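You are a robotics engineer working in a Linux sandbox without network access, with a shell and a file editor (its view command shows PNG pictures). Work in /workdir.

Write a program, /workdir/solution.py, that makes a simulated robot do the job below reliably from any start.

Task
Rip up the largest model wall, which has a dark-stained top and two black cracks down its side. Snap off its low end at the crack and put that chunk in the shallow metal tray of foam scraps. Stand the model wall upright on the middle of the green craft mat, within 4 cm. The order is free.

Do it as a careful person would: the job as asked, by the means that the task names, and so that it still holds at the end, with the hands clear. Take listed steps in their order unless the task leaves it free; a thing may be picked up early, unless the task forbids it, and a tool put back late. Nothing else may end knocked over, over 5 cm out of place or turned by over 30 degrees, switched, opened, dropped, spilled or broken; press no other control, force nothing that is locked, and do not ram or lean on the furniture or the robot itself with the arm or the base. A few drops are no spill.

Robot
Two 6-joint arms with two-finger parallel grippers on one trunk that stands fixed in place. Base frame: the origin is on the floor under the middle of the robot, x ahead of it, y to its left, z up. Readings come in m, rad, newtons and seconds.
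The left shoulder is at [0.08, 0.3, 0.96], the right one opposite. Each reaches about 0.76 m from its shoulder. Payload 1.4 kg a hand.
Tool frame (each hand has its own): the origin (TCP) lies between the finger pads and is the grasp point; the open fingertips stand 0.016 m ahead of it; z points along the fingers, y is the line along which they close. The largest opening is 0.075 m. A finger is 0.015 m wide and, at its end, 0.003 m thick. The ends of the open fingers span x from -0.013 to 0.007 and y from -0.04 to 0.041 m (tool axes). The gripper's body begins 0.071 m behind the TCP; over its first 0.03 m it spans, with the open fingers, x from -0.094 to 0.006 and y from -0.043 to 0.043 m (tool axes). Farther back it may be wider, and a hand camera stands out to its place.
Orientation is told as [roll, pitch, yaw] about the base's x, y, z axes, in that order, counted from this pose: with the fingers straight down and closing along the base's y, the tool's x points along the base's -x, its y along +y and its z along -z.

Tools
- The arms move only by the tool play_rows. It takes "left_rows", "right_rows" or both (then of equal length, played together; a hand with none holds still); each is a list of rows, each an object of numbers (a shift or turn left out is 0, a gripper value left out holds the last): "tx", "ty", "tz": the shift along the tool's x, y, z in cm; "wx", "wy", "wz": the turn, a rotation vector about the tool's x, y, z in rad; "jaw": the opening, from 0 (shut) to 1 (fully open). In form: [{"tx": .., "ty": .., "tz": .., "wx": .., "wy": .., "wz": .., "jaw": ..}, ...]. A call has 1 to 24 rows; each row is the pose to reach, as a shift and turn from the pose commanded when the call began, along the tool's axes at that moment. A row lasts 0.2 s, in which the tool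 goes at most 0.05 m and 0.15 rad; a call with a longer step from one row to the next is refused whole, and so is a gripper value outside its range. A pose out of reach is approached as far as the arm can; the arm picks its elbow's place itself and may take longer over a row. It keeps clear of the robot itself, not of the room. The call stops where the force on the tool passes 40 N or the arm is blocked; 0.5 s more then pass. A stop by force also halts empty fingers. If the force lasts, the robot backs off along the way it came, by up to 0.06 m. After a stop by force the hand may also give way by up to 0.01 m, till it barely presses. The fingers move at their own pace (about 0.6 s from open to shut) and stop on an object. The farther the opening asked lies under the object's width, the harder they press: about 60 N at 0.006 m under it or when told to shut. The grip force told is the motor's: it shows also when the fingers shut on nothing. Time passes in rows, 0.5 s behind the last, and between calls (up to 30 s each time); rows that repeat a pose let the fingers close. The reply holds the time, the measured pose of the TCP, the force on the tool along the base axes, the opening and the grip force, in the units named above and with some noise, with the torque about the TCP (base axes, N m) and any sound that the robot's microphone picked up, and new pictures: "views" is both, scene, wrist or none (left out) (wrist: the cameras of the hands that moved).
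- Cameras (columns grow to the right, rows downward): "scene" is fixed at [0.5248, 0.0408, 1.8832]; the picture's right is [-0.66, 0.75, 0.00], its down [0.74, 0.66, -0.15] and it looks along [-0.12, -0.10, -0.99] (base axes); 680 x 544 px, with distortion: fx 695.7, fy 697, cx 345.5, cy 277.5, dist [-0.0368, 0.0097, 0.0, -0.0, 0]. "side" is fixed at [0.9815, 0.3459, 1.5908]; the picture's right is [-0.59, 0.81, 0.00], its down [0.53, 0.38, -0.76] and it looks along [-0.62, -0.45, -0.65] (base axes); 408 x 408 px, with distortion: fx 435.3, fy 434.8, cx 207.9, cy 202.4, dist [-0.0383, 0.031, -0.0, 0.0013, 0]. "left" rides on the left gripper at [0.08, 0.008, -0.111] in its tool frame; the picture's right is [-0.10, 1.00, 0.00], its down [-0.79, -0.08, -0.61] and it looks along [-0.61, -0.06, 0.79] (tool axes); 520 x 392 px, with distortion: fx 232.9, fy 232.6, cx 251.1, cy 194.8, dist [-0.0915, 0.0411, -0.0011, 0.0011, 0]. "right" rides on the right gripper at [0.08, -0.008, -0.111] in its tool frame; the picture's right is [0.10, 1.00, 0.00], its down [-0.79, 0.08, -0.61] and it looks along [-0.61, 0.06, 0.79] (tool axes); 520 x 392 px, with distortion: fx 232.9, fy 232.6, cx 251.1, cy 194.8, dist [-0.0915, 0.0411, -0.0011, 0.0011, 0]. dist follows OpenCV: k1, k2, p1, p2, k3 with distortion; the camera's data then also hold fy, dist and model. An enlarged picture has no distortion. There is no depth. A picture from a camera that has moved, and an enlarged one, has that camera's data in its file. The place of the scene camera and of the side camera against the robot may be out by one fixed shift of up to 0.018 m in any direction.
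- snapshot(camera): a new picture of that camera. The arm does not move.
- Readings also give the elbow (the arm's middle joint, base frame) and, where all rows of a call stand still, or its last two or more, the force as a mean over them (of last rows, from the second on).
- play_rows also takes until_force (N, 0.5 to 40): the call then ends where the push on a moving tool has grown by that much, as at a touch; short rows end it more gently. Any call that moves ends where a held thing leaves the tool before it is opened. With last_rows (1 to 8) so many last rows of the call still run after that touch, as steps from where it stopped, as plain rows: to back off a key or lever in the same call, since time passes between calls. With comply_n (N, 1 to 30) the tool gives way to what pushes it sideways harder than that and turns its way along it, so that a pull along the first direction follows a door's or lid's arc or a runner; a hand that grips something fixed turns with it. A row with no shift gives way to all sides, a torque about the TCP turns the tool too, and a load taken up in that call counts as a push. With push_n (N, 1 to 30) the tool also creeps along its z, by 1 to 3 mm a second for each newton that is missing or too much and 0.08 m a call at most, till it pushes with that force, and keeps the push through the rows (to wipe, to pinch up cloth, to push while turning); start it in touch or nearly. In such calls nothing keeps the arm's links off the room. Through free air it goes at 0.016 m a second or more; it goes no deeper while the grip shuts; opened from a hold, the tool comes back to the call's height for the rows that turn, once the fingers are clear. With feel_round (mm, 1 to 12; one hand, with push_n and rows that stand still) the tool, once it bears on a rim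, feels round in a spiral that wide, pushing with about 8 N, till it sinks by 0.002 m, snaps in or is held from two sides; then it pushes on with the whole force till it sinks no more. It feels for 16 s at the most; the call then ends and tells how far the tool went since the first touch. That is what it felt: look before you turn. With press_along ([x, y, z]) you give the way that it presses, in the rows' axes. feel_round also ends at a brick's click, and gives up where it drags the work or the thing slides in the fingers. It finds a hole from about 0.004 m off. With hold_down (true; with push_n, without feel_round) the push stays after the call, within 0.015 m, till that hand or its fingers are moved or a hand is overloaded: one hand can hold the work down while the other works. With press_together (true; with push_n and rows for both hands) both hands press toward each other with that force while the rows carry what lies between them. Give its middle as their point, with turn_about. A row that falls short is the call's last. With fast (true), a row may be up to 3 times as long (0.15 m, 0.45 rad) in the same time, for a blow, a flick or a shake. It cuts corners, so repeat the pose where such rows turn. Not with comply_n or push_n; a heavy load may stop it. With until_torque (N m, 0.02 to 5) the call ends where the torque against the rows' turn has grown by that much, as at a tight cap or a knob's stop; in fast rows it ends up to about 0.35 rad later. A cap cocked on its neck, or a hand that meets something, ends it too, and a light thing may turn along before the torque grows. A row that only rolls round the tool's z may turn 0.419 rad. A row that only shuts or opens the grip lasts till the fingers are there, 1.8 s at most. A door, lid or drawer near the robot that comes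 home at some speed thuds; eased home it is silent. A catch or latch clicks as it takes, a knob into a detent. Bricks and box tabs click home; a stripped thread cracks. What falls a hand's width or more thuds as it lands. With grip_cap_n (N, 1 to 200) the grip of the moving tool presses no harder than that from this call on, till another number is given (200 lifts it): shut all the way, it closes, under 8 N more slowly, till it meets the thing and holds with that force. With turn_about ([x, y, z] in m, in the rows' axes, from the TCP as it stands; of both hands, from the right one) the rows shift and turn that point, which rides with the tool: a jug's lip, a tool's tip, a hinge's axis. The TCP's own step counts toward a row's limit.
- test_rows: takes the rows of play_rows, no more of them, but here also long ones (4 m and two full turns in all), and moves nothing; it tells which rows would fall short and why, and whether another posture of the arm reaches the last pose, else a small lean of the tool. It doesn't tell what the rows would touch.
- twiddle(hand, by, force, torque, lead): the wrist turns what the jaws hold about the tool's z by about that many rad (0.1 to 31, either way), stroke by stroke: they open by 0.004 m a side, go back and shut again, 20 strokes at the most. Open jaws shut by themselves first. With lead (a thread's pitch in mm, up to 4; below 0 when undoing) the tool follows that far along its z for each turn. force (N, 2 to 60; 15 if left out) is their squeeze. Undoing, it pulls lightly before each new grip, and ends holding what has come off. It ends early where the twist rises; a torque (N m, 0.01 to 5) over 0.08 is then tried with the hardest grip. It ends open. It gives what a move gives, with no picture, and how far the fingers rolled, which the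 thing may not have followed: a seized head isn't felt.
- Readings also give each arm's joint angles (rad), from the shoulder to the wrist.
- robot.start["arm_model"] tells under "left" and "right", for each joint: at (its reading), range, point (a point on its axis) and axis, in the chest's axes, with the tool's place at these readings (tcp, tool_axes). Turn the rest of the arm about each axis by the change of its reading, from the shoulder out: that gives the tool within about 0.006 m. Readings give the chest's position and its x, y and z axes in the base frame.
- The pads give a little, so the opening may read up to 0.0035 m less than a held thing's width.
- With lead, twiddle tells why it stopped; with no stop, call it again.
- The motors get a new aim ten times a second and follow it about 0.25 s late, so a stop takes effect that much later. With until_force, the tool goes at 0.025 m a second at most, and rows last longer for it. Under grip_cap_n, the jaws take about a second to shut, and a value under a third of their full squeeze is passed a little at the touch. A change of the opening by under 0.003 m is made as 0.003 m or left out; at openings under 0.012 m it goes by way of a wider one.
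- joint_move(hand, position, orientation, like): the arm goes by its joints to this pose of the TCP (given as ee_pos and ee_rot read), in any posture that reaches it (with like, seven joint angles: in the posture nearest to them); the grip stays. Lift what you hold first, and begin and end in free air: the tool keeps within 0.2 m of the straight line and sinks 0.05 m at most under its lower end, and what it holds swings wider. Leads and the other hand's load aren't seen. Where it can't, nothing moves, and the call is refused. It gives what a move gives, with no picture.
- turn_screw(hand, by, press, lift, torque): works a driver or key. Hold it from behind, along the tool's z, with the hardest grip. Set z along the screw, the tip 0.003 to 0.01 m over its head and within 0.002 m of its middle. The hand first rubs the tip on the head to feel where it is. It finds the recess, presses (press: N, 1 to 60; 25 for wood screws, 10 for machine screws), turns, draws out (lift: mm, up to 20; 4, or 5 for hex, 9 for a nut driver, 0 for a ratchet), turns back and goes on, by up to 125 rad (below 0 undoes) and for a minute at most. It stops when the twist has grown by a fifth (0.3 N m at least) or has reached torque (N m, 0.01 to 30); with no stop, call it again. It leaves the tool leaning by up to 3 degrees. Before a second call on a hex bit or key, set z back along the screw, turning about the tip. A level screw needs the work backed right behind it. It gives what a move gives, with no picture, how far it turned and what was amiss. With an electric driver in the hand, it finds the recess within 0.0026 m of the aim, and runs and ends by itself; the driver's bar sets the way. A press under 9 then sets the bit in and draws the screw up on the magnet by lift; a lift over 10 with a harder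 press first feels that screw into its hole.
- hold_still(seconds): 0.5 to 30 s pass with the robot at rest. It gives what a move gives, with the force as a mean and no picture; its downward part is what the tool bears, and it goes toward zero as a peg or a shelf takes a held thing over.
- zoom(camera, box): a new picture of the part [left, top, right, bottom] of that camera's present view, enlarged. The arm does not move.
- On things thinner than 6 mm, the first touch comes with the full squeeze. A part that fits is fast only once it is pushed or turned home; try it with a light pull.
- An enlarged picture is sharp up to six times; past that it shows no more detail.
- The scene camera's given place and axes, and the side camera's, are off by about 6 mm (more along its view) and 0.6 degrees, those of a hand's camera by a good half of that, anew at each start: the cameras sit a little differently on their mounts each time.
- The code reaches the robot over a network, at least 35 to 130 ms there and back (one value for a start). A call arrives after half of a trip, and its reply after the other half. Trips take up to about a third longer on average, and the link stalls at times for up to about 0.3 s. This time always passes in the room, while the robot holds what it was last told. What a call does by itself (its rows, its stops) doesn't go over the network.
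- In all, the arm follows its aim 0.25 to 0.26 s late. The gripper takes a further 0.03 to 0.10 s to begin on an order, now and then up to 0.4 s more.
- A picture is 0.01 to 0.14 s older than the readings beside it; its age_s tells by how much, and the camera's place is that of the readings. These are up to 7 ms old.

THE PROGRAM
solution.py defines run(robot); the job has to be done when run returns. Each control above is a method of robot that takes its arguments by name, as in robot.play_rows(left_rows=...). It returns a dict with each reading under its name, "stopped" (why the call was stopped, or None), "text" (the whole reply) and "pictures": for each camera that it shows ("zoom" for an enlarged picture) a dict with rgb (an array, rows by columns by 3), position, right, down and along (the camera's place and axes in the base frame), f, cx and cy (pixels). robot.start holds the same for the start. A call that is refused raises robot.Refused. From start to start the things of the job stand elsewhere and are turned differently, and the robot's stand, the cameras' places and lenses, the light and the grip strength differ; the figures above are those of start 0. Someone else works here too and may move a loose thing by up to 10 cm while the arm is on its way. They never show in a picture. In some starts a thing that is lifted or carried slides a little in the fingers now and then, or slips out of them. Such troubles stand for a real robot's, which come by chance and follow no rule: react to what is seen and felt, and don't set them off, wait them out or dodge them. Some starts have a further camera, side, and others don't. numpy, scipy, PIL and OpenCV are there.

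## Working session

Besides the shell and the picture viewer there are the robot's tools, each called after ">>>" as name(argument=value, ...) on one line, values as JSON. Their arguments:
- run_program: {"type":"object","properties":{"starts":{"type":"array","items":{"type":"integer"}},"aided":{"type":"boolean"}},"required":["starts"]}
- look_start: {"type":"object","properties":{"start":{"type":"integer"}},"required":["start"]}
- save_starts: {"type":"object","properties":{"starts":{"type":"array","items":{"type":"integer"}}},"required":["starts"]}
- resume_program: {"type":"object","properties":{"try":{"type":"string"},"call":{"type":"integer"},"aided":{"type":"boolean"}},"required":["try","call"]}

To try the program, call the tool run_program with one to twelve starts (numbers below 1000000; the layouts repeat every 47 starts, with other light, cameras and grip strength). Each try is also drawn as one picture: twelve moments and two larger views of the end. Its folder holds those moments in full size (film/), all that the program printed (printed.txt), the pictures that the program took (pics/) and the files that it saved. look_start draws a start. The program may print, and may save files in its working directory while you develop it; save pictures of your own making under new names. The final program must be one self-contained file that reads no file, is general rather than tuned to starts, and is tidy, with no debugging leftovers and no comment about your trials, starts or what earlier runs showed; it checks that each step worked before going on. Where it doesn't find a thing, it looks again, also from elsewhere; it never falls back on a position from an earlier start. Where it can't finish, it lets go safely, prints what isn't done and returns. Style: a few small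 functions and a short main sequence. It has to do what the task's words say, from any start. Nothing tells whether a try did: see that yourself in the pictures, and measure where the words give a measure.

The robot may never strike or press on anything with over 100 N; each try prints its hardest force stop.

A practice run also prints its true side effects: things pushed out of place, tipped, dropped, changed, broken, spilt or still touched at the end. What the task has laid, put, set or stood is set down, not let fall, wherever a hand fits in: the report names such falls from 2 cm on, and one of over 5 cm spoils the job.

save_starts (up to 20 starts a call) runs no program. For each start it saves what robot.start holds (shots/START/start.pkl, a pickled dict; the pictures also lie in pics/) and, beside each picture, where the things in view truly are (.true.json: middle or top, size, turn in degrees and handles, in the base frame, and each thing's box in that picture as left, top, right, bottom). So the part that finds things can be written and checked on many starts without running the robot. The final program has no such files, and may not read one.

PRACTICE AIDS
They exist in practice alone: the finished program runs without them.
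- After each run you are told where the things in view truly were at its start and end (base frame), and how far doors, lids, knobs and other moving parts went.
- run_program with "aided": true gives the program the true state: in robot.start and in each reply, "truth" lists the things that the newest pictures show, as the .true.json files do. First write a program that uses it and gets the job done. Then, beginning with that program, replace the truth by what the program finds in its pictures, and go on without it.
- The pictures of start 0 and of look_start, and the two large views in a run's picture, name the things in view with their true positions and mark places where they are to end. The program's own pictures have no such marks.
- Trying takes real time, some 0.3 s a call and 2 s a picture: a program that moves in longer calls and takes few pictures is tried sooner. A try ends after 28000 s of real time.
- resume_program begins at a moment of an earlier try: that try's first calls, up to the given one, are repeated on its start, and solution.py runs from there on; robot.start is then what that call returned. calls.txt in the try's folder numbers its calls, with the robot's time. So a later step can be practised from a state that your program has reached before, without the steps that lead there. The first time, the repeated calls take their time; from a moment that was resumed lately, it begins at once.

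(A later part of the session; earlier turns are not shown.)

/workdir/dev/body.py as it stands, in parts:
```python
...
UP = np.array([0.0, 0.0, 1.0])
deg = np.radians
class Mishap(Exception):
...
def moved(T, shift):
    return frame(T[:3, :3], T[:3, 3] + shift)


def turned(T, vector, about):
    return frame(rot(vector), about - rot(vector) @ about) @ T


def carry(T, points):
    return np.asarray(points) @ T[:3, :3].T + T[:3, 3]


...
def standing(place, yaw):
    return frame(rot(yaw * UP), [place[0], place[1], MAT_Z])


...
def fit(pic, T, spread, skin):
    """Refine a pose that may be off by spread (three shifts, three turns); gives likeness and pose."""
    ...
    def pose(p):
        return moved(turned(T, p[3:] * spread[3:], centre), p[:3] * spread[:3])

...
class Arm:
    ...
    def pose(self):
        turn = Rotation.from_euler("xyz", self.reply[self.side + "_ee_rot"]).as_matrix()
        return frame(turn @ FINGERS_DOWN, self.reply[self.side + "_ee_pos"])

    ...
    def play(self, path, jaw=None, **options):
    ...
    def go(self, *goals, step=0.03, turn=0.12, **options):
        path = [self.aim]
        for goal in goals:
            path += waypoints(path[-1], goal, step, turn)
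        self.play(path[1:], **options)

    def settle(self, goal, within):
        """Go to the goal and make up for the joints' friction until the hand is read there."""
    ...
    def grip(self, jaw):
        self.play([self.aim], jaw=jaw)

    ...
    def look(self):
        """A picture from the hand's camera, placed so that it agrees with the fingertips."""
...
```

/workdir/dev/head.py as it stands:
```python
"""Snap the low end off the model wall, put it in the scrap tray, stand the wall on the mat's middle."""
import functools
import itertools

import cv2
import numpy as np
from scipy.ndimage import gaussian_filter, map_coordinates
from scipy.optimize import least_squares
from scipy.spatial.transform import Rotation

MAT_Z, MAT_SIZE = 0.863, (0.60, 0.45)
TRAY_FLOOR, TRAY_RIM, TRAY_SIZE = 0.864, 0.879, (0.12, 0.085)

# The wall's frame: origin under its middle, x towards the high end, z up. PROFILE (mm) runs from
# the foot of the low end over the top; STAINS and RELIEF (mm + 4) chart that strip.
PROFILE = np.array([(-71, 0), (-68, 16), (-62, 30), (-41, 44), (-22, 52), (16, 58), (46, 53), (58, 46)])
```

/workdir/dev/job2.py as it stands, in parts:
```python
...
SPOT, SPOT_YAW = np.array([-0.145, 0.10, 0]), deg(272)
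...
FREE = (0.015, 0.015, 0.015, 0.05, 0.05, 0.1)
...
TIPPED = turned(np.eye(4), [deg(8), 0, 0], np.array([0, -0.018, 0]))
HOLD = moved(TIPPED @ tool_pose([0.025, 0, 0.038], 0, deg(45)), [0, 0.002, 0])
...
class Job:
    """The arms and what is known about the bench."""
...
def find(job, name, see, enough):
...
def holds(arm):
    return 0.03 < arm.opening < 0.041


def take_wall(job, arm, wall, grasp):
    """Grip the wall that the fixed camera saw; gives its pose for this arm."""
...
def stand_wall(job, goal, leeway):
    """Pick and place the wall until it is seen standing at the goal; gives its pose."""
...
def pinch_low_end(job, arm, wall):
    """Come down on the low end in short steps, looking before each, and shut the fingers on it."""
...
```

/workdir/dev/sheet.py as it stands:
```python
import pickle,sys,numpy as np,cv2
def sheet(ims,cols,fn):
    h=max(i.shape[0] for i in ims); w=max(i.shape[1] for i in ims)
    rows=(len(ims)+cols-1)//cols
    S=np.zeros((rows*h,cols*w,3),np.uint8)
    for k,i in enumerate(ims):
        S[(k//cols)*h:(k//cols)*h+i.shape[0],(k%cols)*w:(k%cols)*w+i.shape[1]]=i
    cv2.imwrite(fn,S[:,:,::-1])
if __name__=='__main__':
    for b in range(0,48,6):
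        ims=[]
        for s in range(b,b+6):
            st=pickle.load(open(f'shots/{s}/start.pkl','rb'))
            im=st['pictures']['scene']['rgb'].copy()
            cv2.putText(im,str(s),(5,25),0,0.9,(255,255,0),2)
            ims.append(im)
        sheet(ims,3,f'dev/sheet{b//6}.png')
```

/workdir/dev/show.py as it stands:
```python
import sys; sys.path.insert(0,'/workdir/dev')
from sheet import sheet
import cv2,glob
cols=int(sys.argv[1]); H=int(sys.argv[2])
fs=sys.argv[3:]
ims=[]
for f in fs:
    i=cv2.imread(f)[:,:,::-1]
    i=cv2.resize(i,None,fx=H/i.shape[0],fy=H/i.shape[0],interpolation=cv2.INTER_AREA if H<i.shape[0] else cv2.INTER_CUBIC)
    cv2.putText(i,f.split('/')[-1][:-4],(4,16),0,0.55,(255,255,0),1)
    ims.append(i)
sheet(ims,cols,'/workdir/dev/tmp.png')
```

>>> run_program(starts=[0,1,11,22])

```text
start 0: the program ran to its end; ended at 160 s after 103 calls; force stops 0; side effects: none; picture: runs/009_start0/film.png
truly, at the start (base frame, m): cracked wall end middle [0.461, -0.107, 0.881], turned -20.0 degrees; scrap tray middle [0.518, 0.143, 0.871], turned 83.0 degrees; model wall middle [0.521, -0.131, 0.896], turned -20.0 degrees; middle of the craft mat top [0.612, -0.254, 0.863], turned 90.0 degrees; red paint brush middle [0.409, -0.232, 0.867], turned 91.0 degrees; black paint bottle middle [0.45, 0.25, 0.909], turned 65.0 degrees; white paint bottle middle [0.458, 0.308, 0.909], turned 77.0 degrees; grey paint bottle middle [0.45, 0.366, 0.909], turned 89.0 degrees; lid middle [0.45, 0.25, 0.953], turned 65.0 degrees; lid middle [0.458, 0.308, 0.953], turned 77.0 degrees; lid middle [0.45, 0.366, 0.953], turned 89.0 degrees; umber paint bottle middle [0.458, 0.424, 0.909], turned 101.0 degrees; lid middle [0.458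, 0.424, 0.953], turned 101.0 degrees; ochre paint bottle middle [0.45, 0.482, 0.909], turned 113.0 degrees; lid middle [0.45, 0.482, 0.953], turned 113.0 degrees; foam offcut middle [0.534, 0.181, 0.869], turned -7.0 degrees
truly, at the end (base frame, m): cracked wall end middle [0.516, 0.139, 0.881], turned 46.0 degrees; scrap tray middle [0.518, 0.143, 0.871], turned 83.0 degrees; model wall middle [0.598, -0.232, 0.895], turned 179.0 degrees; middle of the craft mat top [0.612, -0.254, 0.863], turned 90.0 degrees; lid middle [0.45, 0.366, 0.953], turned 89.0 degrees; lid middle [0.458, 0.308, 0.953], turned 77.0 degrees; lid middle [0.458, 0.424, 0.953], turned 101.0 degrees; grey paint bottle middle [0.45, 0.366, 0.909], turned 89.0 degrees; lid middle [0.45, 0.25, 0.953], turned 65.0 degrees; white paint bottle middle [0.458, 0.308, 0.909], turned 77.0 degrees; umber paint bottle middle [0.458, 0.424, 0.909], turned 101.0 degrees; black paint bottle middle [0.45, 0.25, 0.909], turned 65.0 degrees; ochre paint bottle middle [0.45, 0.482, 0.909], turned 113.0 degrees; red paint brush middle [0.409, -0.232, 0.867], turned 91.0 degrees; dryer heat switch middle [0.531, -0.424, 0.902], slid to 0.01 (shut 0.0, open 0.02); dryer speed switch middle [0.537, -0.476, 0.91], slid to 0.0 (shut 0.0, open 0.02)
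truly, parts that move: dryer heat switch slides from 0 (shut) to 20 (open) mm: 10 at the start, 10 to 10 on the way, 10 at the end; dryer speed switch slides from 0 (shut) to 20 (open) mm: 0 at the start, 0 to 0 on the way, 0 at the end
mat 0.50 [ 605. -235.  863.] [ 0.  0. 96.]
wall 0.97 [ 520.4 -116.6  862.8] [  1.1   0.1 -20.5]
plan left [180.  55.   0.   0.]
   cal left 0.79 [1.   1.   2.25]
  left eye 0.85 [ 530.  -136.3  865.3] [  4.7  -3.2 -19.2]
wall 0.97 [ 520.3 -116.6  862.8] [  1.1   0.1 -20.5]
   cal left 0.71 [1.5  1.   2.25]
  left eye 0.90 [ 511.6 -131.9  874.3] [ -0.2   2.  -23.8]
wall 0.97 [ 520.3 -116.6  862.8] [  1.1   0.1 -20.5]
  grip 0.0364 [ 0.4  1.  -2.5] offset [ -8.8 -15.3  11.5]
   sink [  0.2  -0.8 -16.1] [0.5, -0.9, 1.9] time_s: 48.0
   sink [ 1.1 -1.4 -0.6] [2.7, -1.8, 3.1] time_s: 49.9
wall 0.98 [ 454.1 -144.2  863. ] [  0.1  -0.2 -85.3]
tray 0.83 [517. 159. 879.] [ 0.  0. 84.]
   cal right 0.91 [-1.5  2.5 -2.5]
  right eye 0.91 [ 456.3 -150.5  861.2] [  0.4   1.7 -85.5]
  grip 0.0364 [ 0.1  0.1 -1.7] offset [ 2.1 -6.3 -1.7]
  left eye 0.88 [ 454.8 -165.7  872.8] [  7.8  -2.4 -84.5]
      rel [-103.6    5.   100.8] [ 0.7  1.7 -0.8]
  left eye 0.87 [ 455.2 -164.1  873.1] [  7.9  -2.3 -84.2]
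      rel [-86.3   5.7  72.7] [-0.4 -0.1 -0.3]
  left eye 0.84 [ 454.2 -163.8  873.5] [  7.1  -2.5 -84.9]
      rel [-81.7   4.2  50.1] [0.9 0.4 0.6]
  left eye 0.81 [ 454.  -166.5  873.7] [  7.1  -3.5 -85.6]
      rel [-79.5   1.7  36.8] [-0.1  1.1  0.5]
  left eye 0.81 [ 451.  -164.7  873.4] [  5.7  -3.2 -87.2]
      rel [-71.8   0.7  19.7] [ 1.4 -0.6  1.6]
  bend 5 0.036 0.036 -0.54 0.42 [4.8, -1.7, 1.8]
  bend 10 0.036 0.036 -1.06 0.99 [7.3, -1.4, 0.5]
  bend 15 0.0364 0.0364 -1.4 1.32 [6.3, -0.6, 0.8]
  bend 20 0.0367 0.0364 -1.85 1.75 [3.5, 0.9, 0.3]
  bend 25 0.0367 0.0364 -0.09 0.04 [5.1, -4.5, -0.1]
  bend 30 0.0367 0.0364 -0.12 0.0 [4.2, -4.0, 0.4]
  pulled 0.0367 [2.5, -2.3, 0.1]
tray goal [514.1 138.5 896. ] [-180.   25. -130.]
  offset [-0.0029 -0.0205  0.008 ]
   !! left None [ 0.001  0.002 -0.026] [-0.1, -0.3, 1.3]
   sink [  0.2  -0.8 -16.1] [-0.1, -0.3, 1.3] time_s: 120.2
   sink [ 1.5 -0.4 -9.6] [2.9, -1.6, 5.8] time_s: 122.0
   sink [ 0.  -0.1  0.1] [3.5, -2.3, 5.3] time_s: 123.8
tray 0.84 [517. 159. 879.] [ 0.  0. 84.]
wall 0.98 [ 456.2 -141.7  862.9] [ -0.    0.1 -82.8]
plan right [ 0. 30.  0.  0.]
   cal right 0.90 [-1.25  2.75 -3.  ]
  right eye 0.89 [ 458.8 -147.4  859.8] [  1.3   2.2 -82.9]
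  grip 0.0364 [-0.5 -0.5 -2.3] offset [ 2.6 -5.6 -3.1]
   sink [-0.3  0.1 -8.2] [1.7, 0.1, 4.0] time_s: 152.0
   sink [0.  0.1 0.2] [7.9, 0.4, 5.9] time_s: 153.8
wall 0.98 [ 597.9 -217.5  862.9] [ 1.000e-01 -4.000e-01  1.798e+02]

start 1: the program ran to its end; ended at 202 s after 156 calls; force stops 0; side effects: none; picture: runs/009_start1/film.png
truly, at the start (base frame, m): cracked wall end middle [0.592, -0.066, 0.88], turned -105.0 degrees; scrap tray middle [0.488, 0.176, 0.871], turned 7.0 degrees; model wall middle [0.575, -0.128, 0.895], turned -105.0 degrees; middle of the craft mat top [0.612, -0.204, 0.863], turned 90.0 degrees; red paint brush middle [0.409, -0.182, 0.867], turned 91.0 degrees; black paint bottle middle [0.45, 0.3, 0.909], turned 65.0 degrees; lid middle [0.45, 0.3, 0.953], turned 65.0 degrees; white paint bottle middle [0.458, 0.358, 0.909], turned 77.0 degrees; lid middle [0.458, 0.358, 0.953], turned 77.0 degrees; grey paint bottle middle [0.45, 0.416, 0.909], turned 89.0 degrees; foam offcut middle [0.452, 0.181, 0.869], turned -82.0 degrees; dryer speed switch middle [0.537, -0.426, 0.91], slid to 0.0 (shut 0.0, open 0.02); lid middle [0.45, 0.416, 0.953], turned 89.0 degrees; foam offcut middle [0.461, 0.153, 0.869], turned -83.0 degrees; umber paint bottle middle [0.458, 0.474, 0.909], turned 101.0 degrees; craft mat middle [0.612, -0.204, 0.861], turned 90.0 degrees
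truly, at the end (base frame, m): cracked wall end middle [0.511, 0.171, 0.915], turned 2.0 degrees; scrap tray middle [0.488, 0.176, 0.871], turned 8.0 degrees; model wall middle [0.576, 0.173, 0.906], turned 2.0 degrees; middle of the craft mat top [0.612, -0.204, 0.863], turned 90.0 degrees; lid middle [0.458, 0.358, 0.953], turned 77.0 degrees; lid middle [0.45, 0.3, 0.953], turned 65.0 degrees; lid middle [0.45, 0.416, 0.953], turned 89.0 degrees; white paint bottle middle [0.458, 0.358, 0.909], turned 77.0 degrees; black paint bottle middle [0.45, 0.3, 0.909], turned 65.0 degrees; grey paint bottle middle [0.45, 0.416, 0.909], turned 89.0 degrees; lid middle [0.458, 0.474, 0.953], turned 101.0 degrees; umber paint bottle middle [0.458, 0.474, 0.909], turned 101.0 degrees; lid middle [0.45, 0.532, 0.953], turned 113.0 degrees; ochre paint bottle middle [0.45, 0.532, 0.909], turned 113.0 degrees; dryer heat switch middle [0.531, -0.374, 0.902], slid to 0.01 (shut 0.0, open 0.02); red paint brush middle [0.409, -0.182, 0.867], turned 91.0 degrees
truly, parts that move: dryer speed switch slides from 0 (shut) to 20 (open) mm: 0 at the start, 0 to 0 on the way, 0 at the end; dryer heat switch slides from 0 (shut) to 20 (open) mm: 10 at the start, 10 to 10 on the way, 10 at the end
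_s: 77.4
   !! left None [ 0.01   0.019 -0.027] [0.2, -0.3, -3.3]
mat 0.53 [ 600. -210.  863.] [ 0.   0.  97.5]
wall 0.98 [ 453.7 -106.5  863.2] [  0.1  -0.2 -97. ]
tray 0.97 [480. 170. 879.] [0. 0. 8.]
  right eye 0.92 [464.2 -88.5 863.3] [ -0.1   2.8 -97. ]
  grip 0.0363 [ 0.4  0.2 -0.3] offset [10.5 18.   0.1]
  left eye 0.87 [ 467.8 -121.7  873.5] [ 12.   -4.1 -96. ]
      rel [-105.4   21.8  127.2] [-2.3  3.6 -0.9]
  left eye 0.80 [ 466.8 -115.2  879.7] [ 13.4  -3.4 -95. ]
      rel [-82.2  15.8  66.5] [-1.5 -1.  -0.4]
  left eye 0.77 [ 464.5 -120.9  880.5] [ 13.4  -3.9 -95.9]
      rel [-87.5   8.3  50.7] [0.3 0.7 0.9]
  left eye 0.74 [ 464.7 -114.1  880.6] [ 13.4  -3.  -96. ]
      rel [-72.4   3.3  33.6] [-0.3 -0.8  0.2]
  left eye 0.70 [ 463.6 -109.1  879.5] [ 12.5  -2.8 -95.8]
      rel [-70.2   2.2  20.5] [ 1.1 -0.2 -0.2]
  bend 5 0.0363 0.0362 -0.55 0.37 [6.8, -1.9, 0.0]
  bend 10 0.0363 0.0362 -0.88 0.68 [8.6, -2.9, 0.8]
  bend 15 0.0365 0.0363 -1.1 0.97 [5.8, -1.3, 0.8]
  bend 20 0.037 0.0364 -1.51 1.28 [7.3, -0.4, 0.4]
  bend 25 0.0375 0.0366 -1.3 1.23 [5.2, -0.1, 0.8]
  bend 30 0.0383 0.0366 -1.04 0.97 [4.4, -0.8, 1.0]
  pulled 0.0383 [2.5, -5.4, -1.6]
tray goal [490.1 167.3 901.8] [ 180.   25. -170.]
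  offset [ 0.0101 -0.0027  0.0138]
   sink [ 1.1 -0.2 -2.5] [-1.0, -0.7, 4.0] time_s: 154.2
tray 0.89 [480. 170. 879.] [0. 0. 8.]
wall 0.52 [ 723.8 -257.8  863.4] [-0.2  1.6 -7.4]
wall 0.59 [ 414.5 -218.8  863.2] [-0.5  0.4 89.3]
   !! right None [-0.038 -0.077 -0.019] [-5.1, -1.1, -2.6]
wall 0.50 [ 368.9 -138.7  862.5] [  0.8  -1.2 -88.8]
   !! left None [-0.022  0.053 -0.032] [-4.8, 2.8, -5.4]
wall 0.53 [ 802.7 -222.1  863.1] [  2.5   0.8 -63.4]
Trouble: the wall is not in sight
wall 0.52 [ 724.2 -257.6  863.4] [ 0.1  1.3 -7.1]
wall 0.59 [ 414.6 -218.9  863.2] [-0.6  0.5 89.4]
   !! right None [-0.035 -0.073 -0.021] [-5.2, -1.8, -5.1]
wall 0.50 [ 368.8 -138.4  862.5] [  0.6  -1.1 -88.8]
   !! left None [-0.045  0.082 -0.018] [-1.6, 1.1, -1.4]
wall 0.56 [2287.  -713.9  862.8] [ 1.300e+00 -1.000e-01  1.709e+02]
Trouble: the wall is not in sight
wall 0.51 [ 724.5 -258.   863.3] [-0.2  1.  -6.9]
wall 0.58 [394.  -10.9 863. ] [ -0.5   0.4 104.4]
   !! right None [-0.037 -0.08  -0.017] [-4.8, -1.4, -5.5]
wall 0.50 [ 369.2 -138.7  862.6] [  1.   -1.2 -88. ]
   !! left None [-0.034  0.081 -0.019] [-6.1, 2.8, -5.7]
wall 0.53 [2392.  -746.9  862.4] [  0.8   0.4 173.8]
Trouble: the wall is not in sight
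Not done: stand the wall on the middle of the mat

start 11: the program ran to its end; ended at 140 s after 102 calls; force stops 1, the hardest at 42 N; side effects: wall tipped; picture: runs/009_start11/film.png
truly, at the start (base frame, m): cracked wall end middle [0.597, -0.09, 0.88], turned -60.0 degrees; scrap tray middle [0.546, 0.197, 0.871], turned -178.0 degrees; model wall middle [0.629, -0.146, 0.895], turned -60.0 degrees; middle of the craft mat top [0.612, -0.204, 0.863], turned 90.0 degrees; red paint brush middle [0.409, -0.182, 0.867], turned 91.0 degrees; black paint bottle middle [0.45, 0.3, 0.909], turned 65.0 degrees; lid middle [0.45, 0.3, 0.953], turned 65.0 degrees; white paint bottle middle [0.458, 0.358, 0.909], turned 77.0 degrees; lid middle [0.458, 0.358, 0.953], turned 77.0 degrees; grey paint bottle middle [0.45, 0.416, 0.909], turned 89.0 degrees; dryer speed switch middle [0.537, -0.426, 0.91], slid to 0.0 (shut 0.0, open 0.02); lid middle [0.45, 0.416, 0.953], turned 89.0 degrees; foam offcut middle [0.506, 0.207, 0.869], turned 92.0 degrees; umber paint bottle middle [0.458, 0.474, 0.909], turned 101.0 degrees; craft mat middle [0.612, -0.204, 0.861], turned 90.0 degrees; lid middle [0.458, 0.474, 0.953], turned 101.0 degrees
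truly, at the end (base frame, m): cracked wall end middle [0.568, -0.107, 0.881], turned -62.0 degrees; scrap tray middle [0.546, 0.197, 0.871], turned -178.0 degrees; model wall middle [0.585, -0.17, 0.881], turned -62.0 degrees; middle of the craft mat top [0.612, -0.204, 0.863], turned 90.0 degrees; lid middle [0.458, 0.358, 0.953], turned 77.0 degrees; lid middle [0.45, 0.3, 0.953], turned 65.0 degrees; lid middle [0.45, 0.416, 0.953], turned 89.0 degrees; white paint bottle middle [0.458, 0.358, 0.909], turned 77.0 degrees; black paint bottle middle [0.45, 0.3, 0.909], turned 65.0 degrees; grey paint bottle middle [0.45, 0.416, 0.909], turned 89.0 degrees; lid middle [0.458, 0.474, 0.953], turned 101.0 degrees; umber paint bottle middle [0.458, 0.474, 0.909], turned 101.0 degrees; lid middle [0.45, 0.532, 0.953], turned 113.0 degrees; ochre paint bottle middle [0.45, 0.532, 0.909], turned 113.0 degrees; dryer heat switch middle [0.531, -0.374, 0.902], slid to 0.01 (shut 0.0, open 0.02); red paint brush middle [0.409, -0.182, 0.867], turned 91.0 degrees
truly, parts that move: dryer speed switch slides from 0 (shut) to 20 (open) mm: 0 at the start, 0 to 0 on the way, 0 at the end; dryer heat switch slides from 0 (shut) to 20 (open) mm: 10 at the start, 10 to 10 on the way, 10 at the end
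er the stop); the commanded pose is now the measured one
mat 0.61 [ 620. -180.  863.] [ 0.  0. 96.]
   cal left 0.67 [ 2.5   0.75 -6.25]
wall 0.96 [ 641.5 -125.9  863. ] [  0.3  -0.3 -60.3]
plan right [ 0. 15. 30.  0.]
  right eye 0.85 [ 637.5 -141.   863.5] [  2.9   2.2 -58. ]
   !! right None [0.034 0.01  0.06 ] [1.8, 0.4, 7.6]
   !! right None [0.029 0.008 0.056] [4.7, 0.9, 15.4]
   !! right None [0.023 0.007 0.05 ] [1.8, 0.3, 19.0]
   !! right stopped in row 5 (right hand): the arm was blocked (hand on something outside); the commanded pose is now the measured one [0.032 0.008 0.063] [-12.1, -2.7, -1.7]
Trouble: the right arm was stopped: stopped in row 5 (right hand): the arm was blocked (hand on something outside); the commanded pose is now the measured one
mat 0.61 [ 620. -180.  863.] [ 0.  0. 96.]
   cal left 0.65 [ 2.5   0.75 -6.25]
wall 0.51 [ 420.5 -459.7  862.9] [-0.9  0.7 96.1]
wall 0.44 [ 657.1 -119.8  862.9] [ -0.8   1.2 -75.6]
   !! right None [-0.058 -0.107 -0.018] [-6.4, -2.4, -5.8]
wall 0.52 [ 651.  -248.5  863. ] [  0.7   0.1 -82.7]
   !! left None [-0.039  0.078 -0.019] [-7.9, 1.8, -6.7]
wall 0.44 [660.9 137.8 862.8] [   0.4   -0.  -166.1]
Trouble: the wall is not in sight
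Not done: snap the low end off the wall
Trouble: the chunk is lost
Trouble: the chunk is lost
Trouble: the chunk is lost
Not done: put the chunk in the tray
wall 0.51 [ 420.6 -459.8  862.8] [-0.8  1.2 96.1]
wall 0.41 [446.5  69.9 862.6] [-0.3  3.1 16.2]
   !! right None [-0.036 -0.078 -0.02 ] [-7.6, -2.0, -5.1]
wall 0.39 [ 994.9 -405.7  863.5] [  -0.3   -1.1 -117.8]
   !! left None [-0.036  0.077 -0.02 ] [-3.7, 1.9, -3.4]
wall 0.44 [628.5 136.9 863.1] [   0.3   -1.2 -169.4]
Trouble: the wall is not in sight
wall 0.51 [ 420.5 -459.6  862.8] [-0.9  0.9 96.1]
wall 0.41 [ 661.4 -126.5  863.5] [  0.6  -2.6 -71.5]
   !! right None [-0.037 -0.075 -0.02 ] [-4.9, -2.1, -5.1]
wall 0.28 [ 739.3 -225.1  863.7] [  3.2  -2.2 -77.5]
   !! left None [-0.037  0.078 -0.019] [-2.0, 1.6, -2.0]
wall 0.43 [660.8 137.5 862.9] [ 4.000e-01  1.000e-01 -1.664e+02]
Trouble: the wall is not in sight
wall 0.51 [ 420.5 -459.5  862.8] [-0.8  1.  96.1]
wall 0.40 [446.8  70.1 862.6] [-0.3  2.9 15.9]
   !! right None [-0.036 -0.075 -0.02 ] [-4.9, -1.2, -4.6]
wall 0.25 [ 739.7 -223.1  863.8] [  3.3  -1.8 -76.8]
   !! left None [-0.038  0.077 -0.019] [-6.4, 1.1, -5.6]
wall 0.43 [660.2 138.8 862.8] [   0.2   -0.2 -166.5]
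Trouble: the wall is not in sight
Not done: stand the wall on the middle of the mat

start 22: the program ran to its end; ended at 193 s after 121 calls; force stops 0; side effects: none; picture: runs/009_start22/film.png
truly, at the start (base frame, m): cracked wall end middle [0.501, -0.209, 0.88], turned 71.0 degrees; scrap tray middle [0.547, 0.146, 0.871], turned -173.0 degrees; model wall middle [0.522, -0.148, 0.895], turned 71.0 degrees; middle of the craft mat top [0.662, -0.254, 0.863], turned 90.0 degrees; red paint brush middle [0.459, -0.232, 0.867], turned 91.0 degrees; black paint bottle middle [0.5, 0.25, 0.909], turned 65.0 degrees; white paint bottle middle [0.508, 0.308, 0.909], turned 77.0 degrees; grey paint bottle middle [0.5, 0.366, 0.909], turned 89.0 degrees; lid middle [0.5, 0.25, 0.953], turned 65.0 degrees; lid middle [0.508, 0.308, 0.953], turned 77.0 degrees; lid middle [0.5, 0.366, 0.953], turned 89.0 degrees; dryer heat switch middle [0.581, -0.424, 0.902], slid to 0.01 (shut 0.0, open 0.02); umber paint bottle middle [0.508, 0.424, 0.909], turned 101.0 degrees; foam offcut middle [0.506, 0.152, 0.869], turned 97.0 degrees; lid middle [0.508, 0.424, 0.953], turned 101.0 degrees; dryer speed switch middle [0.587, -0.476, 0.91], slid to 0.0 (shut 0.0, open 0.02)
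truly, at the end (base frame, m): cracked wall end middle [0.539, 0.153, 0.881], turned 12.0 degrees; scrap tray middle [0.547, 0.146, 0.871], turned -173.0 degrees; model wall middle [0.653, -0.239, 0.895], turned -178.0 degrees; middle of the craft mat top [0.662, -0.254, 0.863], turned 90.0 degrees; lid middle [0.5, 0.366, 0.953], turned 89.0 degrees; lid middle [0.508, 0.308, 0.953], turned 77.0 degrees; lid middle [0.508, 0.424, 0.953], turned 101.0 degrees; grey paint bottle middle [0.5, 0.366, 0.909], turned 89.0 degrees; lid middle [0.5, 0.25, 0.953], turned 65.0 degrees; white paint bottle middle [0.508, 0.308, 0.909], turned 77.0 degrees; lid middle [0.5, 0.482, 0.953], turned 113.0 degrees; umber paint bottle middle [0.508, 0.424, 0.909], turned 101.0 degrees; black paint bottle middle [0.5, 0.25, 0.909], turned 65.0 degrees; ochre paint bottle middle [0.5, 0.482, 0.909], turned 113.0 degrees; red paint brush middle [0.459, -0.232, 0.867], turned 91.0 degrees; dryer heat switch middle [0.581, -0.424, 0.902], slid to 0.01 (shut 0.0, open 0.02)
truly, parts that move: dryer heat switch slides from 0 (shut) to 20 (open) mm: 10 at the start, 10 to 10 on the way, 10 at the end; dryer speed switch slides from 0 (shut) to 20 (open) mm: 0 at the start, 0 to 0 on the way, 0 at the end
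  grip 0.0367 [ 0.4 -1.  -2.3] offset [ -8.9  10.6 -12.4]
   cal left 0.88 [ 1.   -1.25 -2.  ]
  left eye 0.87 [ 512.6 -165.5  882.5] [ 13.7  -3.1 -91.8]
      rel [-99.5  21.7  80.9] [-6.   4.3  2.9]
   cal left 0.90 [ 1.   -1.25 -2.25]
  left eye 0.87 [ 510.9 -167.1  883. ] [ 14.2  -3.3 -91.3]
      rel [-89.9  14.4  73. ] [-0.9  0.1 -0.7]
  left eye 0.86 [ 510.2 -166.6  882.3] [ 14.5  -3.5 -91.1]
      rel [-82.1   8.8  53.9] [-0.4 -0.2 -0.4]
  left eye 0.83 [ 509.1 -166.8  882.3] [ 14.3  -4.  -91.8]
      rel [-78.    4.1  35.5] [0.1 0.7 0.7]
  left eye 0.83 [ 505.2 -166.6  881.7] [ 13.4  -3.9 -93.2]
      rel [-73.3   2.1  20.9] [ 1.2 -0.   1.4]
  bend 5 0.0361 0.0367 -0.56 0.38 [5.4, -1.2, 3.2]
  bend 10 0.0361 0.0364 -1.05 0.75 [4.7, -0.2, 3.0]
  bend 15 0.0364 0.0367 -1.46 1.18 [5.1, -0.4, 2.0]
  bend 20 0.0367 0.0367 -1.75 1.54 [5.9, -0.3, 2.1]
  bend 25 0.0364 0.0367 -0.12 0.01 [2.9, -2.7, 0.8]
  bend 30 0.0364 0.0367 -0.11 -0.08 [4.0, -3.1, 2.3]
  pulled 0.0364 [4.1, -5.2, -0.3]
tray goal [537.1 151.1 904. ] [ 180.   25. -170.]
  offset [-0.0159 -0.0049  0.016 ]
   sink [  1.3  -0.4 -14.6] [5.4, -2.9, 1.4] time_s: 114.8
   sink [  1.   -0.6 -11.9] [3.3, -1.9, 5.7] time_s: 116.6
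   sink [0.2 0.  0.2] [6.7, -3.4, 6.5] time_s: 118.6
tray 0.73 [559. 140. 879.] [0. 0. 4.]
tray 0.85 [553. 156. 879.] [0. 0. 8.]
wall 0.97 [ 524.9 -160.9  863.2] [  0.   -0.5 -86.6]
plan right [ 0. 45.  0.  0.]
  right eye 0.48 [546.1 -13.5 861.4] [ -0.3 -14.6 -80.8]
Trouble: the wall is not where it was
wall 0.97 [ 520.9 -233.4  863.2] [ -0.   -0.6 -87.9]
plan right [ 0. 45.  0.  0.]
  right eye 0.90 [ 510.3 -220.7  852.1] [ -0.7  -2.1 -87.8]
  grip 0.0361 [ 2.1 -0.6  1.2] offset [-10.7  12.7 -11.1]
   !! right None [-0.097  0.009 -0.004] [-5.2, 0.7, -0.9]
Trouble: row 1 steps farther than a row can; nothing moved
   sink [  0.8  -0.8 -18.7] [3.1, -0.8, 1.4] time_s: 155.1
   sink [  0.    0.7 -10.8] [6.4, -1.3, 5.0] time_s: 156.8
   sink [ 0.  -0.1 -0.1] [7.6, -2.1, 4.7] time_s: 158.6
   !! right None [ 0.001  0.    -0.057] [-7.0, 0.7, -1.9]
wall 0.97 [ 558.7 -236.2  863.2] [  0.1  -0.7 -90.3]
plan right [ 0. 45. 10.  0.]
  right eye 0.91 [ 548.  -223.6  852. ] [ -0.5  -2.2 -90.6]
  grip 0.0361 [-0.7 -1.   0.2] offset [-10.7  12.6 -11.1]
   sink [ 3.9  0.6 -7.5] [2.6, 0.1, 1.8] time_s: 185.9
   sink [ 1.5  0.  -1. ] [3.7, 0.2, 4.8] time_s: 187.7
   !! right None [-0.002 -0.003 -0.026] [-9.2, -1.9, -4.7]
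wall 0.96 [ 664.4 -250.8  863. ] [ 1.000e-01  5.000e-01 -1.776e+02]
```

```bash
cd /workdir; head -42 runs/009_start1/printed.txt | cut -c1-220; echo ------; head -8 runs/009_start11/printed.txt | cut -c1-250; echo -----; head -22 runs/009_start22/printed.txt | cut -c1-200; ls runs/009_start1/pics/*.png runs/009_start11/film | tr '\n' ' ' | sed 's/runs.009_start1.pics.//g'
```

```text
mat 0.54 [ 600. -210.  863.] [ 0.   0.  97.5]
wall 0.97 [ 567.6 -137.3  863.2] [ 1.000e-01  2.000e-01 -1.042e+02]
plan right [ 0. 45.  0.  0.]
   cal right 0.65 [-0.25  1.5  -0.75]
  right eye 0.91 [ 577.3 -120.1  863.7] [   0.5    3.3 -105.1]
  grip 0.0363 [-2.1 -1.2 -1.8] offset [ 9.7 17.2  0.5]
   sink [-0.2  0.6 -8. ] [3.5, -1.1, 4.0] time_s: 24.4
   sink [ 0.   0.1 -0.4] [3.6, -0.9, 3.5] time_s: 26.3
wall 0.97 [ 454.3 -109.6  863.4] [  0.   -0.1 -87.6]
tray 0.97 [480. 170. 879.] [0. 0. 8.]
   cal right 0.72 [-0.25  2.   -1.5 ]
  right eye 0.91 [465.5 -90.4 863.6] [  0.9   3.4 -88.1]
  grip 0.0362 [ 0.7  0.  -0.4] offset [11.2 19.2  0.2]
   cal left 0.85 [-4.75  1.25 -2.25]
  left eye 0.87 [ 472.2 -112.8  881.1] [ 12.5  -3.1 -88.3]
      rel [-96.1   2.  103.8] [-3.5  2.5  0.3]
   cal left 0.85 [-4.75  1.5  -2.5 ]
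  left eye 0.85 [ 472.7 -109.   881.2] [ 13.   -3.2 -87.7]
      rel [-83.7  11.4  74. ] [-0.6 -0.3 -0.9]
  left eye 0.83 [ 468.9 -111.2  881.6] [ 12.8  -3.7 -88.3]
      rel [-84.3   9.1  49. ] [0.2 0.6 0.5]
  left eye 0.81 [ 466.6 -112.   882.1] [ 12.3  -4.6 -89.4]
      rel [-78.    3.8  35. ] [0.8 1.  0.9]
  left eye 0.80 [ 463.7 -109.9  881.9] [ 11.   -4.4 -91.7]
      rel [-71.9  -1.5  21.4] [ 1.5 -0.2  2.2]
  bend 5 0.0362 0.0362 -0.58 0.36 [7.4, -1.4, 1.3]
  bend 10 0.0362 0.0362 -0.68 0.41 [-0.4, 2.5, 1.8]
  bend 15 0.0363 0.0363 -1.06 0.76 [3.9, 0.3, 1.8]
  bend 20 0.0365 0.0363 -1.09 0.85 [2.2, 1.1, 4.4]
  bend 25 0.0369 0.0363 -1.35 1.02 [6.1, -0.7, 2.6]
  bend 30 0.0373 0.0363 -0.84 0.73 [-1.6, 2.2, 3.7]
   !! left None [-0.011 -0.023  0.004] [2.2, -7.0, -0.7]
  pulled 0.0372 [2.2, -7.0, -0.7]
   !! right stopped in row 1 (left hand): the held thing left the tool; the commanded pose is now the measured one [-0.003  0.011  0.003] [1.0, 0.5, 0.4]
Trouble: the right arm was stopped: stopped in row 1 (left hand): the held thing left the tool; the commanded pose is now the measured one
   sink [ 12.4  17.6 -12.6] [-0.9, 0.3, 1.8] time_s: 75.6
   sink [ 3.9 -2.6 -0.3] [-1.1, -0.2, 3.0] time_s: 77.4
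   !! left None [ 0.01   0.019 -0.027] [0.2, -0.3, -3.3]
mat 0.53 [ 600. -210.  863.] [ 0.   0.  97.5]
wall 0.98 [ 453.7 -106.5  863.2] [  0.1  -0.2 -97. ]
tray 0.97 [480. 170. 879.] [0. 0. 8.]
  right eye 0.92 [464.2 -88.5 863.3] [ -0.1   2.8 -97. ]
------
mat 0.61 [ 620. -180.  863.] [ 0.  0. 96.]
wall 0.96 [ 640.5 -126.2  863. ] [  0.2  -0.3 -60.3]
plan right [ 0. 15. 30.  0.]
   cal right 0.62 [-1.   4.5 -0.5]
  right eye 0.87 [ 637.7 -146.7  866.7] [  1.4  -0.9 -58.3]
wall 0.96 [ 640.5 -126.2  863. ] [  0.2  -0.3 -60.3]
   cal right 0.58 [-0.75  5.25 -0.75]
  right eye 0.90 [ 635.7 -142.1  864.1] [  1.3   0.9 -57.8]
-----
mat 0.61 [ 665. -260.  863.] [ 0.  0. 96.]
wall 0.96 [ 530.1 -157.6  862.9] [-0.1  0.6 71. ]
plan right [180.  30.   0.  30.]
   cal right 0.68 [ 1.   2.5 -5. ]
  right eye 0.91 [ 522.1 -148.5  852.6] [-1.5  1.2 70.1]
  grip 0.0361 [ 1.7 -0.5 -0.5] offset [ -8.    9.  -10.2]
   sink [-0.4 -0.5 -5.5] [1.6, 1.2, 3.7] time_s: 27.1
   sink [ 0.1 -0.3 -0.3] [-2.6, -1.6, 3.8] time_s: 28.8
wall 0.96 [ 519.1 -158.   863.4] [ -0.4  -0.4 -57.5]
plan right [ 0. 15. 10.  0.]
   cal right 0.61 [ 0.75  2.75 -5.25]
  right eye 0.86 [ 511.5 -151.4  854.9] [ -2.1  -1.3 -57.4]
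  grip 0.0361 [-1.1  1.3  0.5] offset [-7.6  6.6 -8.5]
   sink [ 0.2 -0.8 -0.1] [6.1, 2.1, 4.4] time_s: 53.7
wall 0.96 [ 521.3 -161.7  863.2] [  0.   0. -88.]
tray 0.77 [561. 136. 879.] [0. 0. 8.]
tray 0.83 [553. 156. 879.] [0. 0. 8.]
  right eye 0.90 [ 512.4 -151.1  850.8] [  0.5  -2.3 -88.7]
  grip 0.0367 [ 0.4 -1.  -2.3] offset [ -8.9  10.6 -12.4]
   cal left 0.88 [ 1.   -1.25 -2.  ]
  left eye 0.87 [ 512.6 -165.5  882.5] [ 13.7  -3.1 -91.8]
      rel [-99.5  21.7  80.9] [-6.   4.3  2.9]
000_left.png 000_right.png 000_scene.png 000_side.png 006_scene.png 007_right.png 008_left.png 009_scene.png 012_right.png 026_scene.png 027_scene.png 029_right.png 036_left.png 039_left.png 044_left.png 047_left.png 051_left.png 076_scene.png 077_right.png 078_left.png 079_scene.png 080_scene.png 082_right.png 090_left.png 093_left.png 098_left.png 107_left.png 113_left.png 133_left.png 138_left.png 143_scene.png 144_scene.png 145_side.png 147_right.png 151_left.png 157_scene.png 158_side.png 160_right.png 164_left.png 170_scene.png 171_side.png 173_right.png 177_left.png  runs/009_start11/film: 00_0s.png 01_7s.png 02_24s.png 03_38s.png 04_50s.png 05_66s.png 06_78s.png 07_88s.png 08_100s.png 09_113s.png 10_126s.png 11_140s.png 
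```

View /workdir/runs/009_start11/film.png

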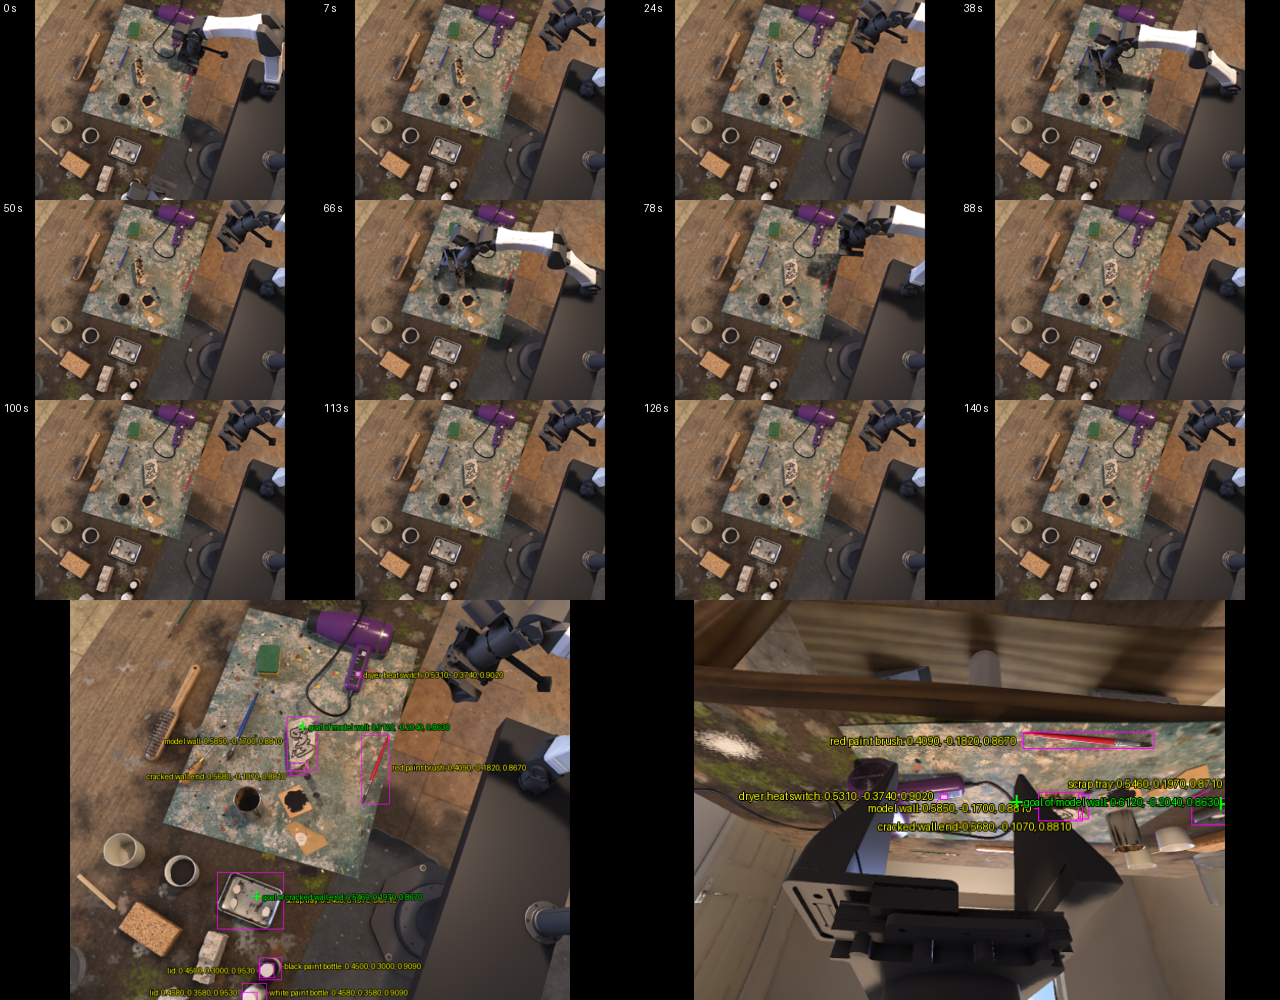

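```bash
cd /workdir; sed -n 8,20p runs/009_start11/printed.txt | cut -c1-200; sed -n 8,45p runs/009_start11/calls.txt | tr '\n' ';'; ls runs/009_start11/pics/*.png | sed 's/.*pics.//' | head -24 | tr '\n' ' '; python3 - <<'E'
import cv2,glob
import numpy as np
a=cv2.imread('runs/009_start11/film/05_66s.png'); print(a.shape)
h,w=a.shape[:2]
cv2.imwrite('dev/a.png',a[int(.1*h):int(.7*h),int(.2*w):int(.8*w)])
for n,f in (('b','runs/009_start1/pics/051_left.png'),('c','runs/009_start1/pics/113_left.png'),('d','runs/008_start1/pics/035_left.png')):
    cv2.imwrite(f'dev/{n}.png',cv2.imread(f)[90:290,140:380])
E
python3 dev/show.py 2 480 dev/a.png dev/b.png dev/c.png dev/d.png
```

```text
  right eye 0.90 [ 635.7 -142.1  864.1] [  1.3   0.9 -57.8]
   !! right None [0.001 0.001 0.055] [-0.6, -0.4, 14.5]
   !! right None [0.001 0.001 0.052] [-7.9, -2.4, 24.6]
   !! right None [0.001 0.001 0.041] [-19.5, -5.0, 30.6]
   !! right stopped in row 3 (right hand): the force on the tool passed its limit at 42 N (the readings are from after the stop); the commanded pose is now the measured one [-0.008 -0.001  0.045] [-13
Trouble: the right arm was stopped: stopped in row 3 (right hand): the force on the tool passed its limit at 42 N (the readings are from after the stop); the commanded pose is now the measured one
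mat 0.61 [ 620. -180.  863.] [ 0.  0. 96.]
   cal left 0.67 [ 2.5   0.75 -6.25]
wall 0.96 [ 641.5 -125.9  863. ] [  0.3  -0.3 -60.3]
plan right [ 0. 15. 30.  0.]
  right eye 0.85 [ 637.5 -141.   863.5] [  2.9   2.2 -58. ]
   !! right None [0.034 0.01  0.06 ] [1.8, 0.4, 7.6]
   !! right None [0.029 0.008 0.056] [4.7, 0.9, 15.4]
8 7.2 s snapshot;9 15.6 s play_rows;10 16.6 s play_rows;11 16.7 s snapshot;12 18.6 s play_rows;13 24.0 s play_rows;14 25.0 s play_rows;15 25.1 s snapshot;16 31.2 s play_rows;17 32.2 s play_rows;18 32.3 s snapshot;19 34.7 s play_rows;20 36.1 s play_rows;21 37.6 s play_rows;22 39.2 s play_rows;23 40.4 s play_rows;24 41.1 s play_rows;25 41.9 s play_rows;26 43.3 s play_rows;27 48.7 s play_rows;28 49.6 s play_rows;29 49.7 s snapshot;30 50.6 s snapshot;31 50.7 s snapshot;32 51.9 s snapshot;33 60.0 s play_rows;34 60.9 s play_rows;35 61.0 s snapshot;36 62.6 s play_rows;37 64.0 s play_rows;38 65.8 s play_rows;39 67.6 s play_rows;40 69.7 s play_rows;41 70.5 s play_rows;42 71.3 s play_rows;43 72.8 s play_rows;44 78.2 s play_rows;45 80.0 s play_rows;000_left.png 000_right.png 000_scene.png 000_side.png 006_scene.png 007_right.png 008_left.png 009_scene.png 013_right.png 018_scene.png 022_right.png 036_scene.png 037_right.png 038_left.png 039_scene.png 043_right.png 057_scene.png 058_right.png 059_left.png 060_scene.png 061_side.png 063_right.png 068_left.png 081_scene.png (400, 640, 3)
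```

View /workdir/dev/tmp.png

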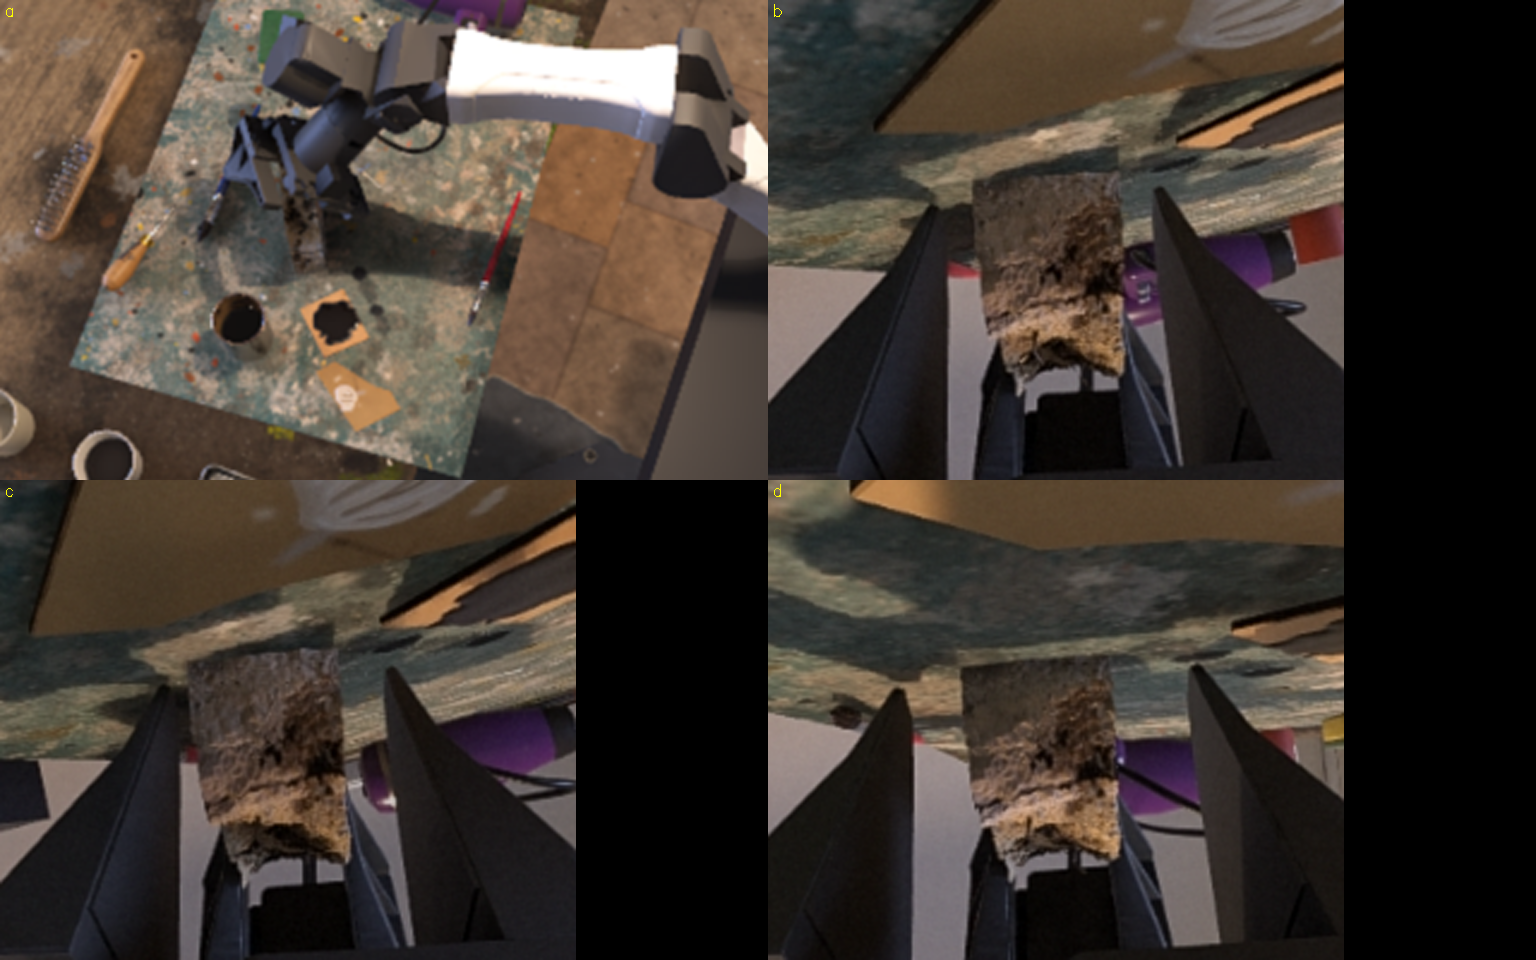

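```bash
cd /workdir; cat > dev/exp3.py <<'E'


def rel(robot):
    r = robot.snapshot(camera='scene')
    t = {t['name']: t for t in r['truth']}
    a, b = t.get('model wall'), t.get('cracked wall end')
    return (b['yaw'] - a['yaw']) if a and b else None


def run(robot):
    job = Job(robot)
    job.mat = find(job, "mat", see_mat, 0.25)[:3, 3]
    for arm in job.arms:
        arm.look()
    wall = stand_wall(job, standing(job.mat + SPOT, SPOT_YAW), deg(12))
    take_wall(job, job.right, wall, HOLD)
    left = job.left
    global PINCH
    P0 = PINCH
    PINCH = moved(P0, [-0.0075, 0, 0])
    try:
        seen = pinch_low_end(job, left, wall @ TIPPED)
    except Mishap as e:
        print(e); seen = moved(wall @ TIPPED, left.offset)
    left.grip(0.75)
    for d in (-0.0075, -0.005, -0.0025, 0, 0.0025):
        PINCH = moved(P0, [d, 0, 0])
        for k in range(2):
            s, seen = fit(left.look(), seen, FREE, job.skin)
            left.settle(seen @ PINCH, 0.001)
        s, seen = fit(left.look(), seen, FREE, job.skin)
        z = robot.zoom(camera='left', box=[190, 120, 320, 250])['pictures']['zoom']
        s2, seen2 = fit(dict(z, position=z['position'] - left.pose[:3, :3] @ left.eye_shift), seen, FREE, job.skin)
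        print('DEPTH', d, ((np.linalg.inv(seen) @ left.pose)[:3, 3] * 1e3).round(1), round(s, 2), ((np.linalg.inv(seen2) @ left.pose)[:3, 3] * 1e3).round(1), round(s2, 2))
        left.grip(0)
        start = left.aim; out = [left.opening]
        if holds(left):
            try:
                for a in (-7, 0, 7, 0):
                    left.go(turned(start, deg(a) * UP, carry(seen, [-0.059, 0, 0.02])), turn=0.05)
                    if a: out += [(a, left.reply['left_moment'][2], left.opening, rel(robot))]
            except Mishap as e:
                out += [str(e)]
        print('   ', out)
        left.grip(0.75)
    left.play([left.aim] * 3, push_n=2, press_along=(-UP @ left.aim[:3, :3]).tolist()); print([l for l in left.reply['text'].splitlines() if not l.startswith(('left_', 'right_', 'chest', 'time'))])
    left.aim = left.pose
    left.go(moved(left.aim, 0.1 * UP)); left.go(moved(left.aim, [0.3, 0.05, 0.1])); print([l for l in left.reply['text'].splitlines() if not l.startswith(('left_', 'right_', 'chest', 'time'))])
E
cat dev/head.py dev/model.txt dev/body.py dev/job2.py dev/exp3.py | grep -v "rel', np.linalg\|'   cal\|eye {score\|'   sink" > solution.py; python3 -c "import solution"
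```

```text
(no output)
```

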